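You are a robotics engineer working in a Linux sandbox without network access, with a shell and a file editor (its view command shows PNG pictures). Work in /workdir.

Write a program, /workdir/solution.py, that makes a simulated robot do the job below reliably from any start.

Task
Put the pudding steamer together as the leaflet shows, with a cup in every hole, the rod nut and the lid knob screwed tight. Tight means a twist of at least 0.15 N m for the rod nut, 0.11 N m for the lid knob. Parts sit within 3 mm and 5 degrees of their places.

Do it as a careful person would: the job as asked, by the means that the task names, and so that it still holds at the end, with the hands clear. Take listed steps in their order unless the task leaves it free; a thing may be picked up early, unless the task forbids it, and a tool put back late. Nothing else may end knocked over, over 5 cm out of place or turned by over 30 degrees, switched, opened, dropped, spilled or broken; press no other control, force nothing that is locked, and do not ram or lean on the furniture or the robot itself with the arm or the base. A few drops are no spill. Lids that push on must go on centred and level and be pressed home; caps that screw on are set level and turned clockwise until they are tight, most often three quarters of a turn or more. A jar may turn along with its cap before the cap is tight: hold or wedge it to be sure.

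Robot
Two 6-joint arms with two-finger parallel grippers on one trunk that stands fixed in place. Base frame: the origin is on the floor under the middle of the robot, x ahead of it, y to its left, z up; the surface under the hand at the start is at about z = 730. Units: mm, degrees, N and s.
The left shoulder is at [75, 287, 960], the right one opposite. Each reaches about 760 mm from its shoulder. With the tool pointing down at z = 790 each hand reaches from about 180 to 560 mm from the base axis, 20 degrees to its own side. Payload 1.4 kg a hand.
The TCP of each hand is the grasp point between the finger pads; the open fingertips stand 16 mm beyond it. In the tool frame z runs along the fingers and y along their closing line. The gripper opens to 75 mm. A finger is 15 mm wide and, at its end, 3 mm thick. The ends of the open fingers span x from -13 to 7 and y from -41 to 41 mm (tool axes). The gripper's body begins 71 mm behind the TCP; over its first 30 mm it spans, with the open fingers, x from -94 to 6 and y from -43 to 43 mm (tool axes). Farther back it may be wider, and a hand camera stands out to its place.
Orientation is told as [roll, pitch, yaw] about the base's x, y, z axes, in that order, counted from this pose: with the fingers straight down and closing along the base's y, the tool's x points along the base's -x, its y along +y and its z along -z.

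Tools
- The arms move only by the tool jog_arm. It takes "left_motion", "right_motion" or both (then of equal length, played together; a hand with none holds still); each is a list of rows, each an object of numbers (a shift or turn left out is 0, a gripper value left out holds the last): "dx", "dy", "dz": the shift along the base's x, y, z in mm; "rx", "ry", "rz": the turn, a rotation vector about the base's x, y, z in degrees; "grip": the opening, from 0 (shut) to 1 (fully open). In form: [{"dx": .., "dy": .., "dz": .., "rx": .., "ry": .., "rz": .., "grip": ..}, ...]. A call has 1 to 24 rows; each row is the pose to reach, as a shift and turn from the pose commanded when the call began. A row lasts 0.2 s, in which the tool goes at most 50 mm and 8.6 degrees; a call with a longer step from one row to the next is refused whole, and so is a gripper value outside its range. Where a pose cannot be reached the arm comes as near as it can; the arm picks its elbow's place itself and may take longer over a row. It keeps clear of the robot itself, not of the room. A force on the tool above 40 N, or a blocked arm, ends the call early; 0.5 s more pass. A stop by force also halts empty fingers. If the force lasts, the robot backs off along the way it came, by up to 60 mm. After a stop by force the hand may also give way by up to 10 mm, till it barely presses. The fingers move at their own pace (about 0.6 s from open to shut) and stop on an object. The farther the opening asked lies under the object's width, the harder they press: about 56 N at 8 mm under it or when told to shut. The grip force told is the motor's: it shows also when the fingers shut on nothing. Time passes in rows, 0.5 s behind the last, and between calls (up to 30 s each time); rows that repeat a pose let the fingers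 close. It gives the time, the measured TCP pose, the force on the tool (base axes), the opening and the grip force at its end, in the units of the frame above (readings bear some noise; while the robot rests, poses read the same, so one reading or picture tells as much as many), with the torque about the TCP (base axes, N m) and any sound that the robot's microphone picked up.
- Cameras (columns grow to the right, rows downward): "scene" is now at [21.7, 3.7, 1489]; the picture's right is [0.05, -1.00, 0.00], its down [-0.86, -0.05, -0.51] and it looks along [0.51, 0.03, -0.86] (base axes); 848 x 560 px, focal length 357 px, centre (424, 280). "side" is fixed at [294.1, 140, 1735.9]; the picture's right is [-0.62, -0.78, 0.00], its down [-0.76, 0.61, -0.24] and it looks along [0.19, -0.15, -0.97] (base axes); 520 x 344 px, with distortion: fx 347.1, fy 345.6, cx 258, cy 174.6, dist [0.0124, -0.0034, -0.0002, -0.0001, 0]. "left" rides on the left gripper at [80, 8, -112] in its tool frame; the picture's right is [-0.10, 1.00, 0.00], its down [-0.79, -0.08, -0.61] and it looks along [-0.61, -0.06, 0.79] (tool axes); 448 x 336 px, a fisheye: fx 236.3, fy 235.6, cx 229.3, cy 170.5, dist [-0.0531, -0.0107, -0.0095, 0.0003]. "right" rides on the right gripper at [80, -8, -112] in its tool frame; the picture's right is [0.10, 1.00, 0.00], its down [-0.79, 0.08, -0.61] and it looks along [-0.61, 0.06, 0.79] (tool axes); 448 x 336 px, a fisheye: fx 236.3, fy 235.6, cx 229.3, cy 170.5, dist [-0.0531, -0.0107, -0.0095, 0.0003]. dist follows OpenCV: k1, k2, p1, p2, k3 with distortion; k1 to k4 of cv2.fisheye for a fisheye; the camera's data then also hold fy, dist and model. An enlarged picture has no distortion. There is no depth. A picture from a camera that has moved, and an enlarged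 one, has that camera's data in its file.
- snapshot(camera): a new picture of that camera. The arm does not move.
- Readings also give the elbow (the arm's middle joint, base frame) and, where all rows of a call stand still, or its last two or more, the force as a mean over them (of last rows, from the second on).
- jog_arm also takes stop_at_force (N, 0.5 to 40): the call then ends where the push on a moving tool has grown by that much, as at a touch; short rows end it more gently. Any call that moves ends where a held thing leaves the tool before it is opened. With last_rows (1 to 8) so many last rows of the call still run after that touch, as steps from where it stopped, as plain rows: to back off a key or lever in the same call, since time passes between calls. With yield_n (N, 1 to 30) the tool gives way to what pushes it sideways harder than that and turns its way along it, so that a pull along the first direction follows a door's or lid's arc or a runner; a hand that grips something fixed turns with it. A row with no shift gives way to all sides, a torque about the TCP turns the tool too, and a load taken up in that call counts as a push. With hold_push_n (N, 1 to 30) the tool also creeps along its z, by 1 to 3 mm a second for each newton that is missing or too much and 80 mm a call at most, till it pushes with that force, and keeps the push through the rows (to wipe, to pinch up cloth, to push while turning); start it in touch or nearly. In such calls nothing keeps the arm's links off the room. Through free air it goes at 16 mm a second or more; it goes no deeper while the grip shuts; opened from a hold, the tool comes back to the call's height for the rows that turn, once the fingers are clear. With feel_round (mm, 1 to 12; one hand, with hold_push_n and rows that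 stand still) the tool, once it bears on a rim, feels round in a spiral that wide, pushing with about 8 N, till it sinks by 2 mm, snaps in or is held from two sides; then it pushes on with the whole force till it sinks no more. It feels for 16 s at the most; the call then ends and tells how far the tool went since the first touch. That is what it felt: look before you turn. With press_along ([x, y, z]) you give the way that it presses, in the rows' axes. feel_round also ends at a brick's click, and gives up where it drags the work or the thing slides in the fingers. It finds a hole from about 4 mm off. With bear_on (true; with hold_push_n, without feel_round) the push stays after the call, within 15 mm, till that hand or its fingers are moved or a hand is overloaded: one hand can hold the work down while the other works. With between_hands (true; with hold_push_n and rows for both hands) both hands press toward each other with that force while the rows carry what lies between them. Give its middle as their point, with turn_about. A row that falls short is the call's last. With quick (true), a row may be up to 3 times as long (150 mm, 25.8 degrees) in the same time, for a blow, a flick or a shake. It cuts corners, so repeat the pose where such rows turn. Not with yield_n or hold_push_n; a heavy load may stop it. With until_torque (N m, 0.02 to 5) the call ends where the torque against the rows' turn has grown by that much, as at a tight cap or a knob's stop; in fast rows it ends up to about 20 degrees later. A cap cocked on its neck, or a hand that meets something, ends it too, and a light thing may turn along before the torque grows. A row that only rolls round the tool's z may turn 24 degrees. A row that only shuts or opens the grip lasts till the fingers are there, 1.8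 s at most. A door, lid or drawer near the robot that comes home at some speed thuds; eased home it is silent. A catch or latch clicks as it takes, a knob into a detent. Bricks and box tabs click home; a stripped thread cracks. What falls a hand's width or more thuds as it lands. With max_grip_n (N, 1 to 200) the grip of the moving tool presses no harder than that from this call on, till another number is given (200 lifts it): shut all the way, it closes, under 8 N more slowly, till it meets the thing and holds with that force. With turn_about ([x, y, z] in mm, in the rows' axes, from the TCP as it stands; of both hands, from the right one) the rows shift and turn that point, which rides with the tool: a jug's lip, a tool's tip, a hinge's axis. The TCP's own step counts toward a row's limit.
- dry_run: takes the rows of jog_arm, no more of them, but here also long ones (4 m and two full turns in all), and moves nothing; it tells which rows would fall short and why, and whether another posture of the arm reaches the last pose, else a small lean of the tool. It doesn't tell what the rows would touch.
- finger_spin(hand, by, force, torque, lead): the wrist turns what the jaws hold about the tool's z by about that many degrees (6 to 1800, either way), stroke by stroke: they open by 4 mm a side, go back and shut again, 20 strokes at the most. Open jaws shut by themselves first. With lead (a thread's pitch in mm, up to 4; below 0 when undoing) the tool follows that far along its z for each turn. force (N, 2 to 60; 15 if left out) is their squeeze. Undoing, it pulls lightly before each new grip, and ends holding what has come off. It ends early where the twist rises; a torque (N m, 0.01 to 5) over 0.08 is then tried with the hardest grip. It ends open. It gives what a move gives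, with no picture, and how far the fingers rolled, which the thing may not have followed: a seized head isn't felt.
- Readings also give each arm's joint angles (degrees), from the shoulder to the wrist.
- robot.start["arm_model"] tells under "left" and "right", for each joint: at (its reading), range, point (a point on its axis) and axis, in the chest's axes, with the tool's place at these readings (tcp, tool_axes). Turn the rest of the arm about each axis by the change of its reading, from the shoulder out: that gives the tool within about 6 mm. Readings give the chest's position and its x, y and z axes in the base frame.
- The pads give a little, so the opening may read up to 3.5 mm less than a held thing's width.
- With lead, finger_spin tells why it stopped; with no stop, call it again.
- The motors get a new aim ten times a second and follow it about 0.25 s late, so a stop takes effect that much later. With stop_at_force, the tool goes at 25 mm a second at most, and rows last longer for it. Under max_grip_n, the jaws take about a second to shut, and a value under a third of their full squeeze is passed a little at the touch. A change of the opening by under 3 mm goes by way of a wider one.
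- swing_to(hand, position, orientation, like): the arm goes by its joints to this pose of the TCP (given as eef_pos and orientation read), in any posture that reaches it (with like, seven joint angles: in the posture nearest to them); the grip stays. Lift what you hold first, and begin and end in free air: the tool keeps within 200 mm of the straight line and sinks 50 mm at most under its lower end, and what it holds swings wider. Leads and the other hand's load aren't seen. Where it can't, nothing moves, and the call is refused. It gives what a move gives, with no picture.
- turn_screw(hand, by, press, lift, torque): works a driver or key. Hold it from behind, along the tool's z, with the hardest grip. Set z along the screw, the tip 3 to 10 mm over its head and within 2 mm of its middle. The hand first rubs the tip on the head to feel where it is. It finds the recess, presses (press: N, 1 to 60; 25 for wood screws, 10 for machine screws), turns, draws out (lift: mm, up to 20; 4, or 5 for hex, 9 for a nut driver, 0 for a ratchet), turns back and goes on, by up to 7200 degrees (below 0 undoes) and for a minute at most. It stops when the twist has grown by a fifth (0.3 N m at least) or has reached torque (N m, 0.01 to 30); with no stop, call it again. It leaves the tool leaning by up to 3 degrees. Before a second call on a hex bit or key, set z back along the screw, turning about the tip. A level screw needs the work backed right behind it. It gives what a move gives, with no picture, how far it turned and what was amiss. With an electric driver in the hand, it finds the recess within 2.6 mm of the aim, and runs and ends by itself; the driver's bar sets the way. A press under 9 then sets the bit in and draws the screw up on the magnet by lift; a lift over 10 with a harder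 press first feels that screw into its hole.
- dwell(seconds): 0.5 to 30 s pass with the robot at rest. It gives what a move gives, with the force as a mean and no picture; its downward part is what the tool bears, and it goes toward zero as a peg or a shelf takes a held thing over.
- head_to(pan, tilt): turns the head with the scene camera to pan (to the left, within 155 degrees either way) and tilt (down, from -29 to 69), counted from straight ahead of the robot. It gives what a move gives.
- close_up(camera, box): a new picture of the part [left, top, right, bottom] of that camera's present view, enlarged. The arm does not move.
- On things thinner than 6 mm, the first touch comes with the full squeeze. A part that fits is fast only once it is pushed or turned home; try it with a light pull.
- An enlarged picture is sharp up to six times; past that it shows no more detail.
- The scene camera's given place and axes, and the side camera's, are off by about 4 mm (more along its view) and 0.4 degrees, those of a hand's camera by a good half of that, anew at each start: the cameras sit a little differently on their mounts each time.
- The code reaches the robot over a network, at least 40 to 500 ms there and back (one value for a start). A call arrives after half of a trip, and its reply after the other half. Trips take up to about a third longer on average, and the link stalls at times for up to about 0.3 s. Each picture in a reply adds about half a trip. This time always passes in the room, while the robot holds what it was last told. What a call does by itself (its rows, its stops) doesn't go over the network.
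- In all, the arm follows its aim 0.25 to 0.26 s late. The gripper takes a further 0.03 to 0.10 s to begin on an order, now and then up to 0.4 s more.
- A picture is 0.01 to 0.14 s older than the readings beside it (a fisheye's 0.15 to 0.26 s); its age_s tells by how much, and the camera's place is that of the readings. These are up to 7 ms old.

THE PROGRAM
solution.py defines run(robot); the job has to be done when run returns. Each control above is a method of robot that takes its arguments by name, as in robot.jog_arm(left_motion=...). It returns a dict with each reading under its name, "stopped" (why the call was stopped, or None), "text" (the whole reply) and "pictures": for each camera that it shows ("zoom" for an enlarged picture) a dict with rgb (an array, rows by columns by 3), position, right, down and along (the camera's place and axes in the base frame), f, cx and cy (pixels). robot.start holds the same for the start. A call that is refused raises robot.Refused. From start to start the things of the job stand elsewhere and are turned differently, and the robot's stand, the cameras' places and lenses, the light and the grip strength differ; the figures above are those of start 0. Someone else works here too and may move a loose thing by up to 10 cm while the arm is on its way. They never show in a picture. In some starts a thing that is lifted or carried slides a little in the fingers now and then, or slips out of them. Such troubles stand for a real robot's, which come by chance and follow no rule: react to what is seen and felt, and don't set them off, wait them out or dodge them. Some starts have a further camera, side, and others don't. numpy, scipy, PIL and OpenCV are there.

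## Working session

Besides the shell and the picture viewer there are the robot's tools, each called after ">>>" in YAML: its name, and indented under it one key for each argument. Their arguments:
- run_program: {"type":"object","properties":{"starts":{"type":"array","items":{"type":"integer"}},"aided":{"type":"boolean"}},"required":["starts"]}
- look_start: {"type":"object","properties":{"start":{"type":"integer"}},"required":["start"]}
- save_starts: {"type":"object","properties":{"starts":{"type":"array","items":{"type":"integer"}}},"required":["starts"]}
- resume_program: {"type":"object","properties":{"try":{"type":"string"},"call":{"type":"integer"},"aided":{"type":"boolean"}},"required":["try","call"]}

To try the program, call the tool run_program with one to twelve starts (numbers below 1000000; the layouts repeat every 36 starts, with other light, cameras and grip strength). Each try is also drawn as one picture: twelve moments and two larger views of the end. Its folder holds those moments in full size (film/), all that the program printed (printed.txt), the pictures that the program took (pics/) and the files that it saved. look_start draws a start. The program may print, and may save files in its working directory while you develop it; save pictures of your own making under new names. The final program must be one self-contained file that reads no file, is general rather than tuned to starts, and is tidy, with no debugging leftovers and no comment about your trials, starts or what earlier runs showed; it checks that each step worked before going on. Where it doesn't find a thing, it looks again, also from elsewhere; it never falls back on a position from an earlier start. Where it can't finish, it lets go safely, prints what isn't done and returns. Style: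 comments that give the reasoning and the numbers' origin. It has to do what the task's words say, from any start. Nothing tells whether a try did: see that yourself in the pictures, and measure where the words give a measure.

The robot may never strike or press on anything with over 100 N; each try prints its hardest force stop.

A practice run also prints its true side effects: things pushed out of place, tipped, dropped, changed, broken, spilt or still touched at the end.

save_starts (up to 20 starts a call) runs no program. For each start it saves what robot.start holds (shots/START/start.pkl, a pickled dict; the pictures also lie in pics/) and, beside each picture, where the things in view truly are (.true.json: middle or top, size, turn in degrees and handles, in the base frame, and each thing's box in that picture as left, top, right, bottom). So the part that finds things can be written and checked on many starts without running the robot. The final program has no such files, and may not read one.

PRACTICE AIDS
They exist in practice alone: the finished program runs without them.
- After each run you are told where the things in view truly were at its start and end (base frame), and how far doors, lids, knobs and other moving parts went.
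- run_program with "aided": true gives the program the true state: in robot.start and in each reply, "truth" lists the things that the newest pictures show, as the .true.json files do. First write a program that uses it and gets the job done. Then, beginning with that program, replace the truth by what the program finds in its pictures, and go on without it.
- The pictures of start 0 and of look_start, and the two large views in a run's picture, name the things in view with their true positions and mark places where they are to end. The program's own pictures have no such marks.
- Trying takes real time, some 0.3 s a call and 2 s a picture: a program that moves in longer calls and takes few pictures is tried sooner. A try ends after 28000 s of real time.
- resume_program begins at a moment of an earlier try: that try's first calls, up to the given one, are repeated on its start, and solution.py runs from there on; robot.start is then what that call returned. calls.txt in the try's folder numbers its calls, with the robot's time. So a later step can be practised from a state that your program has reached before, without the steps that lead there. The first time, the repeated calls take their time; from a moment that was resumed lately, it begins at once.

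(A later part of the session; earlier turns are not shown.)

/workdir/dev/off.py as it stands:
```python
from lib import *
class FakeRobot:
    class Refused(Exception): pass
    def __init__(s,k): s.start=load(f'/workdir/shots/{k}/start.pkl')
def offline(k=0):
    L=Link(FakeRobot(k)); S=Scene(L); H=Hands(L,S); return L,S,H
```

```bash
cd /workdir; cat src/s5_survey.py src/s6_scene.py
```

```text
# ======================================================================================
# Finding the parts with the head's camera. Colour tells where something lies, and the
# edges tell what it is and how it lies.
# ======================================================================================

TILE = np.array([212, 140])  # a part of the head's picture that comes back enlarged four times


def warmth(picture):
    """The logarithm of red over blue. Its differences do not depend on light or colour cast."""
    logs = np.log(cv2.GaussianBlur(picture.rgb.astype(np.float32), (0, 0), 1.0) + 3)
    return logs[..., 0] - logs[..., 2]


def level_grid(frame, near, far, half_width, spacing):
    """Points on a level rectangle that runs along a frame's x."""
    x, y = np.meshgrid(np.arange(near, far, spacing), np.arange(-half_width, half_width, spacing), indexing="ij")
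    return carry(frame, np.dstack([x, y, 0 * x]))


def seen_at(picture, camera, image, points):
    """What an image of the picture's size shows at these points."""
    return sample(image, picture.project(carry(inverse(camera.pose), points)))


def find_board(picture, camera):
    """The board is the one large blue thing on the table."""
    grid = level_grid(pose(place=(TABLE + BOARD_THICKNESS) * UP), 100, 1000, 700, 4.0)
    view = seen_at(picture, camera, warmth(picture), grid)
    blue = np.float32(view < np.percentile(view, 3) + 0.25)
    size = np.int32(BOARD_HALF[::-1] / 2)
    filled = 2 * cv2.boxFilter(blue, -1, tuple(size), normalize=False) - cv2.boxFilter(blue, -1, tuple(size + 16), normalize=False)
    board = Body(pose(place=grid[np.unravel_index(filled.argmax(), filled.shape)]), "board")
    fit = Fit([picture], camera, [board], [Freedom([board], [12, 12, 0, 0, 0, 3])]).search().refine()
    if fit.support(board) < 0.4:
        raise Trouble("the board is not in sight")
    board.pose = fit.pose_of(board)
    return board


def mosaic(link, wide, camera, points):
    """One enlarged picture that holds all these points, put together from close-ups of the head's picture."""
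    pixels = wide.project(carry(inverse(camera.pose), points))
    size = np.array([wide.width, wide.height])
    count = np.minimum(np.ceil(np.ptp(pixels, axis=0) / TILE), size // TILE).astype(int)
    corner = np.clip((pixels.min(0) + pixels.max(0) - count * TILE) / 2, 0, size - count * TILE).astype(int)
    tiles = []
    for row, column in np.ndindex(*count[::-1]):
        left, top = corner + TILE * [column, row]
        tile = link.close_up("scene", [left, top, left + TILE[0], top + TILE[1]])
        exposure = wide.rgb[top:top + TILE[1], left:left + TILE[0]].mean((0, 1)) / np.mean(tile["rgb"], (0, 1))
        tiles.append(dict(tile, rgb=tile["rgb"] * exposure))  # each close-up has an exposure of its own
    rgb = np.vstack([np.hstack([tile["rgb"] for tile in tiles[k:k + count[0]]]) for k in range(0, len(tiles), count[0])])
    return Picture(dict(tiles[0], rgb=rgb * 130 / rgb.mean()))  # as bright as the edges' thresholds expect


STOCK = {"pan": 1, "lid": 1, "footed tier": 1, "flat tier": 1, "cup": 6, "knob": 1, "tube": 1, "nut": 1}
LARGE = ("pan", "lid", "footed tier", "flat tier")
# The height of the face that shows as a patch of colour; steel walls only mirror what they stand on.
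FACES = {"pan": 40, "lid": 62, "footed tier": 26, "flat tier": 2, "cup": 28, "knob": 22, "tube": 38, "nut": 14}
PERIODS = {"pan": 180, "footed tier": 120, "flat tier": 120}  # after this turn they look the same again
# How a small part may lean: first as it lies on its side, then as it does on the board's edge.
LEANS = {"cup": (69, 180, 22, 45, 95), "knob": (70, 180, 90, 40), "tube": (90, 70), "nut": (90, 180, 50)}


def overlap(part, other):
    """Whether two parts that lie loose would be in each other."""
    return length(part.middle() - other.middle()) < 0.7 * (part.shape.radius + other.shape.radius)


class Survey:
    """The search for parts in one picture."""

    def __init__(self, scene, picture, camera, known):
        self.scene, self.picture, self.camera, self.known = scene, picture, camera, list(known)
        self.eye = camera.pose[:3, 3]
        self.grid = level_grid(scene.board.pose, -BOARD_HALF[0] - 85, BOARD_HALF[0] + 130, BOARD_HALF[1] + 110, 2.0)
        warm = warmth(picture)
        warm -= np.median(seen_at(picture, camera, warm, self.grid)[scene.ground(self.grid) > TABLE])
        # Against the board, grey things measure 0.17 to 0.6, the wood 0.86 and brass over 1.3. The opening
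        # takes away the grey seam in which the board's blue and the wood's brown mix.
        grey = cv2.morphologyEx(np.float32((warm > 0.17) & (warm < 0.62)), cv2.MORPH_OPEN, np.ones((3, 3)))
        self.grey, self.brass = (seen_at(picture, camera, cv2.blur(mask, (3, 3)), self.grid) for mask in (grey, np.float32(warm > 1.3)))
        for part in known:
            self.explain(part)

    def cover(self, part):
        """The cells of the grid that a part hides."""
        points = part.skin()
        points = self.eye + (points - self.eye) * (self.grid[0, 0, 2] - self.eye[2]) / (points[:, 2:] - self.eye[2])
        cells = (points - self.grid[0, 0]) @ self.scene.board.pose[:3, 1::-1] / 2
        mask = cv2.fillConvexPoly(np.zeros_like(self.grey), cv2.convexHull(np.int32(np.round(cells))), 1)
        return cv2.dilate(mask, np.ones((3, 3)))

    def explain(self, part):
        rest = 1 - self.cover(part)
        self.grey, self.brass = self.grey * rest, self.brass * rest

    def patches(self, mask, radii):
        """The middles of round patches with these radii, the clearest first."""
        merit = np.zeros_like(mask)
        for radius in radii:
            reach = np.hypot(*np.mgrid[-radius - 6:radius + 7, -radius - 6:radius + 7]) * 2
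            disc, halo = np.float32(reach < radius), np.float32((reach > 1.25 * radius + 2) & (reach < 1.25 * radius + 12))
            merit = np.maximum(merit, np.sqrt(radius) * cv2.filter2D(mask, -1, disc / disc.sum() - 1.2 * halo / halo.sum()))
        for _ in range(14):
            cell = np.unravel_index(merit.argmax(), merit.shape)
            if merit[cell] < 0.6:
                return
            near = np.linalg.norm(self.grid - self.grid[cell], axis=2) < 1.2 * max(radii)
            merit[near] = 0
            yield self.grid[cell], near

    def settle(self, part):
        """Slide a part along the line of sight till it rests on what is under it."""
        sight = unit(part.middle() - self.eye)
        shifts = np.arange(-40, 60, 1.0)[:, None] * sight / -sight[2]
        skin = part.skin()
        points = skin[skin[:, 2] < skin[:, 2].min() + 14] + shifts[:, None]
        gaps = (points[..., 2] - self.scene.ground(points, -2.5)).min(1)
        first = np.argmax(gaps < 0.5)
        part.pose = shifted(part.pose, shifts[first] + max(gaps[first], -0.5) * sight / -sight[2])
        return part

    def guesses(self, name, point, lean):
        """A part with this lean, turned every way, its patch of colour on the line of sight through the point."""
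        period = 360 if lean % 180 else PERIODS.get(name, 1)
        for way in range(0, period, 5 if name in LARGE else 15):
            axes, middle = rz(way) @ ry(lean), SHAPES[name].height / 2
            face = middle * axes[:, 2] + (FACES[name] - middle) * abs(axes[2, 2]) * UP
            yield self.settle(Body(pose(axes, point - face), name))

    def fit(self, part, doubt):
        near = [other for other in self.known if length(other.place() - part.place()) < 200]
        return Fit([self.picture], self.camera, [part], [Freedom([part], doubt, part.middle())], near + [self.scene.board])

    def adjust(self, part):
        """Bring a part that is placed within a few mm onto its edges. Returns the share of them that it meets."""
        straddles = np.ptp(self.scene.ground(part.skin())) > 0
        upright = abs(part.pose[2, 2]) > 0.999 and not (straddles and part.name == "footed tier")
        lean = 0 if upright else 7
        for search in (True, False):
            fit = self.fit(part, [2.5, 2.5, 0, lean, lean, 6 if part.name in PERIODS else lean])
            fit = (fit.search() if search else fit).refine()
            part.pose = fit.pose_of(part)
            self.settle(part)
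        part.doubt = np.array([1, 1, 0.3 + lean / 7, 0.2 + lean / 2, 0.2 + lean / 2, 1 + lean / 2])
        return fit.support(part)

    def oddness(self, part):
        """How much speaks against a part's lying this way: parts mostly stand, and lean only on the board's edge."""
        odd = 0.25 * any(length(part.middle() - place) < 20 for name, place in self.scene.ruled_out if name == part.name)
        if part.pose[2, 2] > 0.9999:
            return odd + 0.2 * (part.place()[2] - self.scene.ground(part.place()) > 4)
        if part.name in LARGE:
            return odd + 0.06
        if min(abs(lean_of(part.pose) - lean) for lean in LEANS[part.name][:2]) < 8:
            return odd + 0.06
        base = 2 * part.shape.outline[1, 0]  # with one side of this on the board, it leans the least
        propped = np.ptp(self.scene.ground(part.skin())) > 0 and lean_of(part.pose) > np.degrees(np.arcsin(BOARD_THICKNESS / base)) - 4
        return odd + (0.06 if propped else 0.3)

    def ranked(self, name, point, lean, reach):
        """Guesses near a point by how well they meet the coarse edges, each at its two best places."""
        steps = np.array(list(itertools.product(np.arange(-reach, reach + 1, 3.0 if name in LARGE else 1.5), repeat=2)))
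        found = []
        for part in self.guesses(name, point, lean):
            fit = self.fit(part, [1, 1, 0, 0, 0, 0])
            fit.draw()
            scores = fit.score(steps, 3 if name in LARGE else 2, 0.3) * min(1, fit.count(part) / 40)
            for _ in range(2):
                best = scores.argmax()
                found.append((scores[best], Body(shifted(part.pose, [*steps[best], 0]), name)))
                scores[np.linalg.norm(steps - steps[best], axis=1) < 3.5] = 0
        return sorted(found, key=lambda entry: -entry[0])

    def recognise(self, names, point, patch):
        """The part that best explains a patch of colour, and how well. Only a fit to the fine edges
        can tell the parts and their leans apart."""
        found = []
        for name in names:
            for lean in (0, *LEANS.get(name, ())):
                for _, part in self.ranked(name, point, lean, 24 if name in LARGE else 12)[:3]:
                    support = self.adjust(part)
                    left_over = (patch * (1 - self.cover(part))).sum() / (patch.sum() + 10)
                    found.append((support - left_over - self.oddness(part), part))
        return max(found, key=lambda entry: entry[0])

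    def candidates(self, names, colour, radii, wanted):
        """What patches of colour may be; then, by edges alone, upright parts that are still wanted."""
        for point, near in self.patches(getattr(self, colour), radii):
            missing, patch = [name for name in names if name in wanted], getattr(self, colour) * near
            if missing and patch.sum() > 5:
                yield self.recognise(missing, point, patch)
        for name in names:
            if name in wanted and name not in PERIODS:
                found = [self.ranked(name, point, 0, 24)[0] for point in self.grid[12::24, 12::24].reshape(-1, 3)]
                for _, part in sorted(found, key=lambda entry: -entry[0])[:12]:
                    yield self.adjust(part) - self.oddness(part) - 0.05, part

    def confirm(self, part):
        """Whether a part still lies where it did."""
        seen = Body(part.pose, part.name)
        if self.adjust(seen) - self.oddness(seen) < 0.6:
            return False
        self.accept(seen, [part.name], [])
        return True

    def search(self, wanted):
        """Look for these parts, the large ones first, as they may hide the others. Returns those found.
        A part meets 65 to 95 % of its edges; other things rarely meet half of them by chance."""
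        found, wanted = [], list(wanted)
        for group in ((LARGE, "grey", (70,)), (("nut",), "brass", (11,)), (("cup", "knob", "tube"), "grey", (8, 15, 24))):
            doubtful = []
            for merit, part in self.candidates(*group, wanted):
                if merit > 0.65:
                    self.accept(part, wanted, found)
                elif merit > 0.45:
                    doubtful.append((merit, part))
            for _, part in sorted(doubtful, key=lambda entry: -entry[0]):
                self.accept(part, wanted, found)
        return found

    def accept(self, part, wanted, found):
        if part.name in wanted and not any(overlap(part, other) for other in self.known):
            wanted.remove(part.name)
            found.append(part)
            self.known.append(part)
            self.explain(part)
# ======================================================================================
# What is known of the table: where each part lies, and which seats have been filled.
# ======================================================================================

# The leaflet's steps in order: a part, the part that carries it, and where its underside rests on that one.
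# A cup hangs in its hole by its shoulder, which is 19.8 mm above its bottom.
LEAFLET = ([("footed tier", "pan", (0, 0, 2.4))] + [("cup", "footed tier", (*hole, 25.7 - 19.8)) for hole in HOLES]
           + [("tube", "footed tier", (0, 0, 25.7)), ("flat tier", "footed tier", (0, 0, 65.7))]
           + [("cup", "flat tier", (*hole, 2.2 - 19.8)) for hole in HOLES]
           + [("nut", "footed tier", (0, 0, 81.7)), ("lid", "pan", (0, 0, 34)), ("knob", "lid", (0, 0, 87.6))])

# How far the parts that carry others usually slide and turn at a touch: three shifts and three turns.
PLAY = {"pan": [1, 1, 0, 0, 0, 1], "footed tier": [1.5, 1.5, 0, 0, 0, 2], "flat tier": [0, 0, 0, 0, 0, 3],
        "lid": [1, 1, 0, 0, 0, 0]}


class Seat:
    """The place of one part in the steamer."""

    def __init__(self, scene, name, base, point):
        self.scene, self.name, self.base, self.point = scene, name, base, point
        self.part, self.done = None, False  # a threaded part is in its seat before that step is done

    def place(self):
        return carry(self.scene.one(self.base).pose, self.point)

    def yaws(self):
        """The turns that the part may have, if any matter: the leaflet shows the tiers' holes over each other."""
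        if self.name == "flat tier":
            return heading(self.scene.one(self.base).pose[:3, 0]) + np.array([0, 120, 240])
        return None


class Scene:
    def __init__(self, link):
        self.link, self.camera, self.board = link, None, None
        self.parts = []  # all that are at rest; a part in the fingers is not among them
        self.seats = [Seat(self, *step) for step in LEAFLET]
        self.ruled_out = []  # names and places of parts that the head seemed to see, and a hand did not

    def one(self, name):
        for part in self.parts:
            if part.name == name:
                return part
        raise Trouble(f"the {name} has not been found")

    def load_of(self, base):
        """A part with all that has been fitted to it."""
        return [base] + [rider for seat in self.seats if seat.part and seat.base == base.name for rider in self.load_of(seat.part)]

    def stack(self):
        return [rider for part in self.parts if part.name == "pan" for rider in self.load_of(part)]

    def loose(self):
        stack = self.stack()
        return [part for part in self.parts if part not in stack]

    def play(self, scale=1.0):
        """How the pan and the parts in it may have been pushed about since they were last seen."""
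        return [Freedom(self.load_of(part), scale * np.array(PLAY[part.name])) for part in self.stack() if part.name in PLAY]

    def in_pan(self, part):
        pan = self.one("pan")
        return part is not pan and level_distance(part.middle(), pan.place()) < pan.shape.radius

    # ---- room ----

    def ground(self, points, margin=1.0):
        """The height of what lies under these points: the board, the table, or nothing in front of it."""
        local = carry(inverse(self.board.pose), points)
        on_board = (abs(local[..., :2]) < BOARD_HALF + margin).all(-1)
        return np.where(on_board, TABLE + BOARD_THICKNESS, np.where(local[..., 0] < -BOARD_HALF[0] - 85, 0, TABLE))

    def distance(self, points, spare=()):
        """How near points come to anything. The surfaces' heights are known best, and count 2 mm farther."""
        least = (points[:, 2] - self.ground(points)).min() + 2
        # The robot itself: the shelf that carries its arms ends at x = 160, and each arm turns on a post.
        least = min(least, points[:, 0].min() - 160, np.hypot(points[:, 0] - 60, abs(points[:, 1]) - 300).min() - 90)
        # Other people's things stand beside the board; reaching low over there is a last resort.
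        beside = abs(carry(inverse(self.board.pose), points)[:, 1]) > BOARD_HALF[1] + 18
        if (beside & (points[:, 2] < TABLE + 65)).any():
            least = min(least, 3)
        return min([least] + [part.distance(points) for part in [self.board] + self.parts if part not in spare])

    def highest(self, start, end, reach):
        """The top of the highest thing within reach of the way from start to end."""
        way = np.linspace(start[:2], end[:2], 20)
        return max([TABLE + 60] + [part.skin()[:, 2].max() for part in self.parts
                                   if np.linalg.norm(way - part.middle()[:2], axis=1).min() < reach + part.shape.radius])

    # ---- looking with the head ----

    def head_picture(self):
        """An enlarged picture of the board and its surroundings. The first one also tells how the camera really leans."""
        wide = Picture(self.link.snapshot("scene"))
        camera = self.camera or Body(wide.pose)
        board = find_board(wide, camera)
        region = [level_grid(shifted(board.pose, height * UP), -260, 200, 380, 20.0).reshape(-1, 3) for height in (-12, 80)]
        picture = mosaic(self.link, wide, camera, np.concatenate(region))
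        freedoms = [Freedom([board], [3, 3, 0, 0, 0, 0.5])] + ([] if self.camera else [Freedom([camera], [0, 0, 5, 0.4, 0.4, 0])])
        fit = Fit([picture], camera, [board], freedoms).search().refine()
        board.pose, camera.pose = fit.pose_of(board), fit.pose_of(camera)
        self.board, self.camera = board, camera
        return picture

    def find_turn(self, pictures, camera, doubt):
        """Find how the tiers have turned in the pan: they turn along with the nut once it is tight."""
        tier = self.one("footed tier")
        load, trials = self.load_of(tier), []
        poses, pivot = [part.pose for part in load], tier.place()
        for angle in range(-110, 10, 5):
            parts = [Body(turned(frame, rz(angle), pivot), part.name) for part, frame in zip(load, poses)]
            fit = Fit(pictures, camera, parts, [Freedom(parts, [doubt, doubt, 0, 0, 0, 2])]).search().refine((3, 2))
            trials.append((sum(fit.support(part) * fit.count(part) for part in parts), angle))
        for part, frame in zip(load, poses):
            part.pose = turned(frame, rz(max(trials)[1]), pivot)

    def follow_stack(self, picture):
        """Bring the pan and what is in it up to date, and drop from the record what is no longer in its seat."""
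        stack, pan = self.stack(), self.one("pan")
        fit = Fit([picture], self.camera, stack, self.play(2.5)).search().refine()
        if fit.support(pan) < 0.5:
            found = Survey(self, picture, self.camera, []).search(["pan"])
            if not found:
                raise Trouble("the pan is not in sight")
            start, angle = pan.place(), wrap(heading(found[0].pose[:3, 0]) - heading(pan.pose[:3, 0]), 180)
            for part in stack:
                part.pose = shifted(turned(part.pose, rz(angle), start), found[0].place() - start)
        if len(stack) > 1 and not any(part.name == "lid" for part in stack):
            self.find_turn([picture], self.camera, 2.5)
        fit = Fit([picture], self.camera, stack, self.play(2.5), minor=[Freedom([part], part.doubt) for part in stack]).search().refine()
        for part in stack:
            part.pose = fit.pose_of(part, minor=False)
        for seat in self.seats[::-1]:
            if seat.part and len(self.load_of(seat.part)) == 1 and fit.count(seat.part) > 40 and fit.support(seat.part) < 0.3:
                seat.part, seat.done = None, False

    def missing(self):
        return [name for name, count in STOCK.items() for _ in range(count - sum(part.name == name for part in self.parts))]

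    def survey(self):
        """Find all parts anew; the arms must be out of the head's view."""
        picture = self.head_picture()
        if self.stack():
            self.follow_stack(picture)
        survey = Survey(self, picture, self.camera, self.stack())
        for part in self.loose():
            survey.confirm(part)
        self.parts = survey.known
        self.parts = self.parts[:] + survey.search(self.missing())
```

```bash
cd /workdir; cat src/s7_planner.py; cat dev/plan.py dev/lib.py
```

```text
# ======================================================================================
# Planning: which arm pinches a part, from which side, and by way of which spot if it
# lies on its side or cannot go straight to its seat.
# ======================================================================================

PINCH = np.array([1.0, 0.0, 9.0])  # the middle of the pads' ends, in the tool's axes; they reach 8 mm deeper

# Where a part is pinched (the height on its axis, its width there) and with how many N. The fingertips stay
# 1 to 2 mm above the plate under the flat tier's hub, the dome under the lid's stud, and the plate round a
# cup in its hole. Gates are the narrow places on its way down: their height over the seat, and the play there.
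Handling = namedtuple("Handling", "height width squeeze gates")
HANDLING = {"footed tier": Handling(76, 8, 200, [(45, 4), (8, 1.5)]), "cup": Handling(31, 50, 15, [(20, 2)]),
            "tube": Handling(27, 16, 20, [(67.7, 0.8)]), "flat tier": Handling(12, 16, 200, [(27.7, 0.8)]),
            "nut": Handling(12, 24.5, 25, [(11.7, 0.6)]), "lid": Handling(96.5, 6, 200, [(68, 3), (11.3, 1)]),
            "knob": Handling(18, 32, 25, [(10.4, 0.6)])}
HOVER = 25.0  # from this height over the first gate, the camera sees past the held part
FIRST_TURN = 90.0  # a threaded part is turned this far before it is first let go

# A threaded part's pitch, the push that keeps it on the thread, and the twist asked for. Whatever carries it turns
# along in the pan once it is tight, so the hand pins that down: each N of push holds about 0.011 N m.
Thread = namedtuple("Thread", "pitch push firm_push twist")
THREADS = {"nut": Thread(1.25, 4, 20, 0.15), "knob": Thread(1.0, 3, 15, 0.11)}
TWIST_MARGIN = 0.04  # a single reading of the twist is off by about this much

# A way to take a part: its pose in the tool's axes and, on a detour, where it is let go and how it then rests.
Move = namedtuple("Move", "cost arm hold goal rest", defaults=(None, None))


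def cheapest(options, *checks):
    """Options, given with a cost, in the order of their full cost. Each check adds to it, and runs only when it matters."""
    heap = [(cost, index, 0, option) for index, (cost, option) in enumerate(options)]
    heapq.heapify(heap)
    while heap and heap[0][0] < np.inf:
        cost, index, passed, option = heapq.heappop(heap)
        if passed == len(checks):
            yield cost, option
        else:
            heapq.heappush(heap, (cost + checks[passed](option), index, passed + 1, option))


def standing(part):
    return lean_of(part.pose) < 45


def way_off(part):
    """The way along which the fingers come and go: the part's own axis, unless it lies on its side."""
    axis = part.pose[:3, 2]
    return axis * np.sign(axis[2]) if abs(axis[2]) > 0.7 else UP


def pinching(point, axes):
    return pose(axes, point - axes @ PINCH)


def wide_opening(name):
    return min(HANDLING[name].width + 16, 66)


def narrow_opening(name):
    return HANDLING[name].width + 8


class Planner:
    def __init__(self, scene, arms):
        self.scene, self.arms = scene, arms

    def strain(self, arm, tool, opening, rise, way=UP, spare=()):
        """The cost of a pose and of the way down to it: none with 5 mm of room, endless without room or out of reach."""
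        if not arm.reaches(tool, shifted(tool, rise * way), margin=3):
            return np.inf
        points = carry(tool, Gripper(opening).points())
        room = self.scene.distance(np.concatenate([points + height * way for height in (0, 12, 30)]), spare)
        return 2 * max(0, 5 - room) if room > 0 else np.inf

    @staticmethod
    def awkwardness(arm, point, yaw, pitch):
        """An arm is surest near its shoulder, with its hand pointing away from it and a little forward."""
        return abs(pitch - 12) / 8 + abs(wrap(yaw - heading(point - arm.shoulder))) / 30 + level_distance(point, arm.shoulder) / 200

    def grips(self, part, *checks):
        """The ways to pinch a part, the easiest first, as (cost, (arm, hold))."""
        lean, way, height = lean_of(part.pose), way_off(part), HANDLING[part.name].height
        lying = 45 <= lean <= 135
        if lean >= 45:  # on its side or on its head, a part is pinched farther from its top
            height = min(height, part.shape.height - (4.5 if lying else 10))
        options = []
        for arm, pitch, lift in itertools.product(self.arms, range(-35, 56, 5), (0, 3)):
            if lying:
                yaws = heading(part.pose[:3, 2]) + np.array([0, 180])
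            else:
                yaws = heading(part.place() - arm.shoulder) + np.arange(-105, 106, 15)
            for yaw in yaws:
                tool = pinching(part.place(height) + lift * way, swing(UP, way) @ tool_axes(yaw, pitch))
                options.append((self.awkwardness(arm, part.place(), yaw, pitch) + lift, (arm, inverse(tool) @ part.pose)))

        def strain(option):
            return self.strain(option[0], part.pose @ inverse(option[1]), wide_opening(part.name), 45, way, [part])

        return cheapest(options, strain, *checks)

    def delivery(self, arm, hold, seat, spare=()):
        """The cost of bringing a part that is held like this to its seat, and the turn it should have there."""
        place, sweep = seat.place(), FIRST_TURN * (seat.name in THREADS)
        ahead = heading(place - arm.shoulder) - heading(inverse(hold)[:3, 1]) + 90 + sweep / 2  # the tool then points outward
        yaws = ahead + np.arange(-90, 91, 15) if seat.yaws() is None else seat.yaws()

        def strain(yaw):
            first, last = (pose(rz(angle), place) @ inverse(hold) for angle in (yaw, yaw - sweep))
            rise = HANDLING[seat.name].gates[0][0] + HOVER + 12
            return self.strain(arm, first, narrow_opening(seat.name), rise, spare=spare) if arm.reaches(last, margin=3) else np.inf

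        return next(cheapest([(abs(wrap(yaw - ahead)) / 30, yaw) for yaw in yaws], strain), (np.inf, None))

    def direct(self, part, seat):
        """The best move straight to the seat, or None."""
        known = {}

        def delivery(option):
            arm, hold = option
            key = (arm, *np.round(hold[:3, 2:] if seat.yaws() is None else hold, 2).ravel())  # a round part's turn is all one
            if key not in known:
                known[key] = self.delivery(arm, hold, seat, [part])[0] + level_distance(seat.place(), arm.shoulder) / 200
            return known[key]

        return next((Move(cost, *option) for cost, option in self.grips(part, delivery)), None) if standing(part) else None

    def spots(self, arm, name, spare):
        """Free places on the board for a part, well apart, each with a cost: they should be roomy and handy for the arm."""
        radius, others = SHAPES[name].radius, [self.scene.board] + [part for part in self.scene.parts if part not in spare]
        margin = min(radius + 25, 70)
        options, found = [], []
        for point in level_grid(self.scene.board.pose, margin - BOARD_HALF[0], BOARD_HALF[0] - margin, BOARD_HALF[1] - margin, 20.0).reshape(-1, 3):
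            rim = point + [radius * toward(angle) + height * UP for angle in range(0, 360, 30) for height in (5, 24)]
            room = min(part.distance(np.r_[rim, [point + 5 * UP]]) for part in others)
            if room > 12:
                options.append((abs(level_distance(point, arm.shoulder) - 400) / 50 + max(0, 45 - room) / 10, point))
        for cost, point in cheapest(options):
            if all(level_distance(point, other) > 50 for _, other in found):
                found.append((cost, point))
        return found[:12]

    def set_downs(self, arm, name, hold, spots, spare=()):
        """Ways to put a held part down, the easiest first. Let go at up to half its tipping angle, it rocks upright."""
        shape = SHAPES[name]
        upright = np.degrees(np.arctan2(-hold[0, 2], -hold[2, 2]))  # the tool's pitch when the part stands upright
        leans = [(0, 0)]
        if name in LEANS:
            tipping = np.degrees(np.arctan2(shape.outline[1, 0], 0.55 * shape.height))
            leans += [(tipping / 4, 1), (tipping / 2, 2), (LEANS[name][0], 8)]
        options = []
        for (lean, extra), (cost, spot), aside in itertools.product(leans, spots, range(-90, 91, 30)):
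            yaw, pitch = heading(spot - arm.shoulder) + aside, upright - np.sign(upright) * lean
            if -40 < pitch < 56:
                axes = tool_axes(yaw, pitch) @ hold[:3, :3]
                goal = pose(axes, spot - (shape.skin @ axes.T)[:, 2].min() * UP)
                rest = goal if lean > 45 else pose(swing(axes[:, 2], UP) @ axes, spot)
                options.append((cost + extra + self.awkwardness(arm, spot, yaw, pitch), (goal, rest)))

        def strain(option):
            return self.strain(arm, option[0] @ inverse(hold), wide_opening(name), 45, spare=spare)

        return (Move(cost, arm, hold, *option) for cost, option in cheapest(options, strain))

    def detour(self, part, seat, depth=2):
        """A move to a spot from which the part can go on to its seat, or None."""
        spots = {arm: self.spots(arm, part.name, [part]) for arm in self.arms}

        def moves(cost, arm, hold):
            return (move._replace(cost=cost + move.cost) for move in self.set_downs(arm, part.name, hold, spots[arm], [part]))

        grips = itertools.islice(self.grips(part), 40)
        start, tried = part.pose, set()
        try:
            for move in heapq.merge(*(moves(cost, *option) for cost, option in grips), key=lambda move: move.cost):
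                key = tuple(np.round(move.rest[:3, 2:], 1).ravel())
                if key not in tried and len(tried) < 6 * depth:
                    tried.add(key)
                    part.pose = move.rest
                    if self.direct(part, seat) or (depth > 1 and not standing(part) and self.detour(part, seat, depth - 1)):
                        return move
                    part.pose = start
        finally:
            part.pose = start
        return None

    def choose(self, seat):
        """The part to take next for a seat, and how. One that has got into the pan is in the way, and goes first."""
        parts = [part for part in self.scene.loose() if part.name == seat.name]
        if not parts:
            raise Trouble(f"a {seat.name} has not been found")
        parts = [part for part in parts if self.scene.in_pan(part)] or parts
        moves = [(move, part) for part in parts for move in [self.direct(part, seat)] if move]
        if moves:
            return min(moves, key=lambda entry: entry[0].cost)
        for part in sorted(parts, key=lambda part: lean_of(part.pose)):
            move = self.detour(part, seat)
            if move:
                return move, part
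        raise Trouble(f"no arm can bring the {seat.name} to its seat")

    def strokes(self, part):
        """The arm, the pitch and the half of the sweep for turning a threaded part."""
        point = part.place(HANDLING[part.name].height)

        def strain(option):
            arm, pitch, half = option
            tools = [pinching(point, tool_axes(heading(point - arm.shoulder) + aside, pitch)) for aside in np.linspace(-half, half, 5)]
            return max(self.strain(arm, tool, wide_opening(part.name), 30, spare=[part]) for tool in tools)

        options = [((70 - half) / 8 + abs(pitch - 12) / 8 + level_distance(point, arm.shoulder) / 200, (arm, pitch, half))
                   for arm, pitch, half in itertools.product(self.arms, range(0, 51, 5), range(70, 20, -10))]
        for _, option in cheapest(options, strain):
            return option
        raise Trouble(f"no arm can turn the {part.name}")

    def pull(self):
        """How far to slide the pan, clear of the other parts, so that it is handy for both arms. Beyond
        540 mm from its shoulder a hand has to lean so far forward that it hardly gets over the pan's rim."""
        pan, board = self.scene.one("pan"), self.scene.board
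        body = np.r_[pan.skin(), carry(pan.pose, pan.shape.edges[:, PLACE])]

        def cost(shift):
            near, far = sorted(level_distance(pan.place() + shift, arm.shoulder) for arm in self.arms)
            return max(0, near - 510) + 0.3 * max(0, far - 560) + 0.1 * length(shift) + 15 * (length(shift) > 0)

        def blocked(shift):
            points = np.concatenate([body + share * shift for share in np.linspace(0, 1, 1 + int(length(shift) / 8))[1:]] or [body])
            on_board = (abs(carry(inverse(board.pose), pan.place() + shift)[:2]) < BOARD_HALF - 60).all()
            clear = all(part.distance(points) > min(12, part.distance(body) - 1) for part in [board] + self.scene.loose())
            return 0 if length(shift) == 0 or (on_board and clear) else np.inf

        shifts = [np.array([x, y, 0.0]) for x in range(-240, 1, 10) for y in range(-150, 151, 10)]
        return next(cheapest([(cost(shift), shift) for shift in shifts], blocked))[1]
from off import *
def rest(name,lean,head,xy,ground):
    sh=SHAPES[name]; R=rz(head)@ry(lean); a=np.radians(lean); low=(sh.outline[:,1]*np.cos(a)-sh.outline[:,0]*np.sin(a)).min(); m=R@(UP*sh.height/2)
    return pose(R,[xy[0]-m[0],xy[1]-m[1],ground-low])
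import json,glob
def setup(k):
    L,S,H=offline(k); T={}
    for f in sorted(glob.glob(f'/workdir/shots/{k}/pics/*.true.json'))[::-1]:
        d=json.load(open(f)); d=d if isinstance(d,list) else d.get('things',d)
        for t in d: T[(t['name'],tuple(t['centre']))]=t
    ps=truth_parts(list(T.values())); S.board=[p for p in ps if p.name=='board'][0]; S.board.pose=pose(rz(wrap(heading(S.board.pose[:3,0]),180)),S.board.place()); S.parts=[p for p in ps if p.name!='board']
    for p in S.parts:
        if p.tilt>12: p.pose=rest(p.name,p.tilt,180,p.centre,730)
    return L,S,H
def desc(arm,tool): return f"{arm.name[0]}{np.degrees(np.arcsin(np.clip(tool[2,0],-1,1)))*-1:.0f}/{wrap(heading(tool[:3,1])-90-heading(tool[:3,3]-arm.shoulder)):.0f}"
def sim(k):
    L,S,H=setup(k); P=H.planner; out=[]; t0=time.time(); print(k,'pan',S.one('pan').place()[:2],'missing',S.missing(),end=' ')
    for seat in S.seats:
        if seat is S.seats[1]:
            d=P.pull(); out.append(f'PULL{d[:2]}') if length(d) else 0
            for p in S.stack(): p.pose=shifted(p.pose,d)
        while not seat.part:
            try: m,p=P.choose(seat)
            except Trouble as e: out.append(f'**{e}'); p=Body(np.eye(4),seat.name); S.parts.append(p); m=None
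            if m: out.append(f'{seat.name[:3]}{m.cost:.0f}:{desc(m.arm,p.pose@inverse(m.hold))}')
            if m and m.goal is not None: p.pose=m.rest; out[-1]+=f'>>{desc(m.arm,m.goal@inverse(m.hold))}@{lean_of(m.goal):.0f}'; continue
            yaw=P.delivery(m.arm,m.hold,seat,[p])[1] if m else 0
            p.pose=pose(rz(yaw),seat.place()); seat.part=p
            if seat.name in THREADS: a,pi,h=P.strokes(p); out.append(f'S{a.name[0]}{pi}±{h}')
    print(f'{time.time()-t0:.0f}s',' '.join(out),flush=True)
if __name__=='__main__':
    for k in sys.argv[1:]: sim(int(k))
# loads the sections of the solution into this namespace
import glob as _g, pickle, time, sys, os
for _f in sorted(_g.glob('/workdir/src/s[0-9]*.py')):
    exec(compile(open(_f).read(),_f,'exec'))
np.set_printoptions(precision=2,suppress=True,linewidth=170)
from PIL import Image
NAMES={'steamer pan':'pan','footed tier':'footed tier','spacer tube':'tube','flat tier':'flat tier','pudding cup':'cup','domed lid':'lid','rod nut':'nut','lid knob':'knob','steamer board':'board'}
def load(f): return pickle.load(open(f,'rb'))
def truth_parts(truth):
    out=[]
    for t in truth:
        n=NAMES.get(t['name'])
        if not n: continue
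        c=np.array(t['centre'],float); z=t['foot_top_z'][0]
        if n=='board': b=Body(pose(rz(t['yaw']+90),[c[0],c[1],742]),n)
        else: b=Body(pose(rz(t['yaw']+(90 if 'tier' in n else 0)),[c[0],c[1],z]),n)
        b.tilt=t['tilt']; b.centre=c; out.append(b)
    return out
def overlay(fit,k=0,sc=1.0,crop=None,r=1.0):
    v=fit.views[k]; im=cv2.resize(v['picture'].rgb,None,fx=sc,fy=sc,interpolation=cv2.INTER_CUBIC)
    met=v.get('met',np.ones(len(v['pixels']),bool))
    for (u,w),m in zip(v['pixels'],met):
        cv2.circle(im,(int((u+.5)*sc*16-8),int((w+.5)*sc*16-8)),int(16*r),(0,255,0) if m else (255,0,0),-1,cv2.LINE_AA,4)
    if crop is not None:
        u,w=((v['pixels'].min(0)+v['pixels'].max(0))/2*sc).astype(int); im=np.array(Image.fromarray(im).crop((u-crop//2,w-crop//2,u+crop//2,w+crop//2)))
    return im
def sheet(ims,cols,out='/tmp/m.png',labels=None):
    w=max(i.shape[1] for i in ims);h=max(i.shape[0] for i in ims); W=np.zeros((h*(-(-len(ims)//cols)),w*cols,3),np.uint8)
    for k,i in enumerate(ims):
        W[k//cols*h:k//cols*h+i.shape[0],k%cols*w:k%cols*w+i.shape[1]]=i
        if labels: cv2.putText(W,str(labels[k]),(k%cols*w+3,k//cols*h+13),cv2.FONT_HERSHEY_SIMPLEX,.45,(255,255,0),1,cv2.LINE_AA)
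    Image.fromarray(W).save(out)
def section(pic,cam,frame,rmax,z0,z1,sc=10):
    """resample a picture on the axial plane of a part that faces the camera"""
    loc=carry(inverse(frame),cam[:3,3]); e=toward(heading(loc)+90)
    r,z=np.meshgrid(np.arange(-rmax,rmax,1/sc),np.arange(z1,z0,-1/sc))
    im=sample(pic.rgb,pic.project(carry(inverse(cam)@frame,r[...,None]*e+z[...,None]*UP)))
    return im
```

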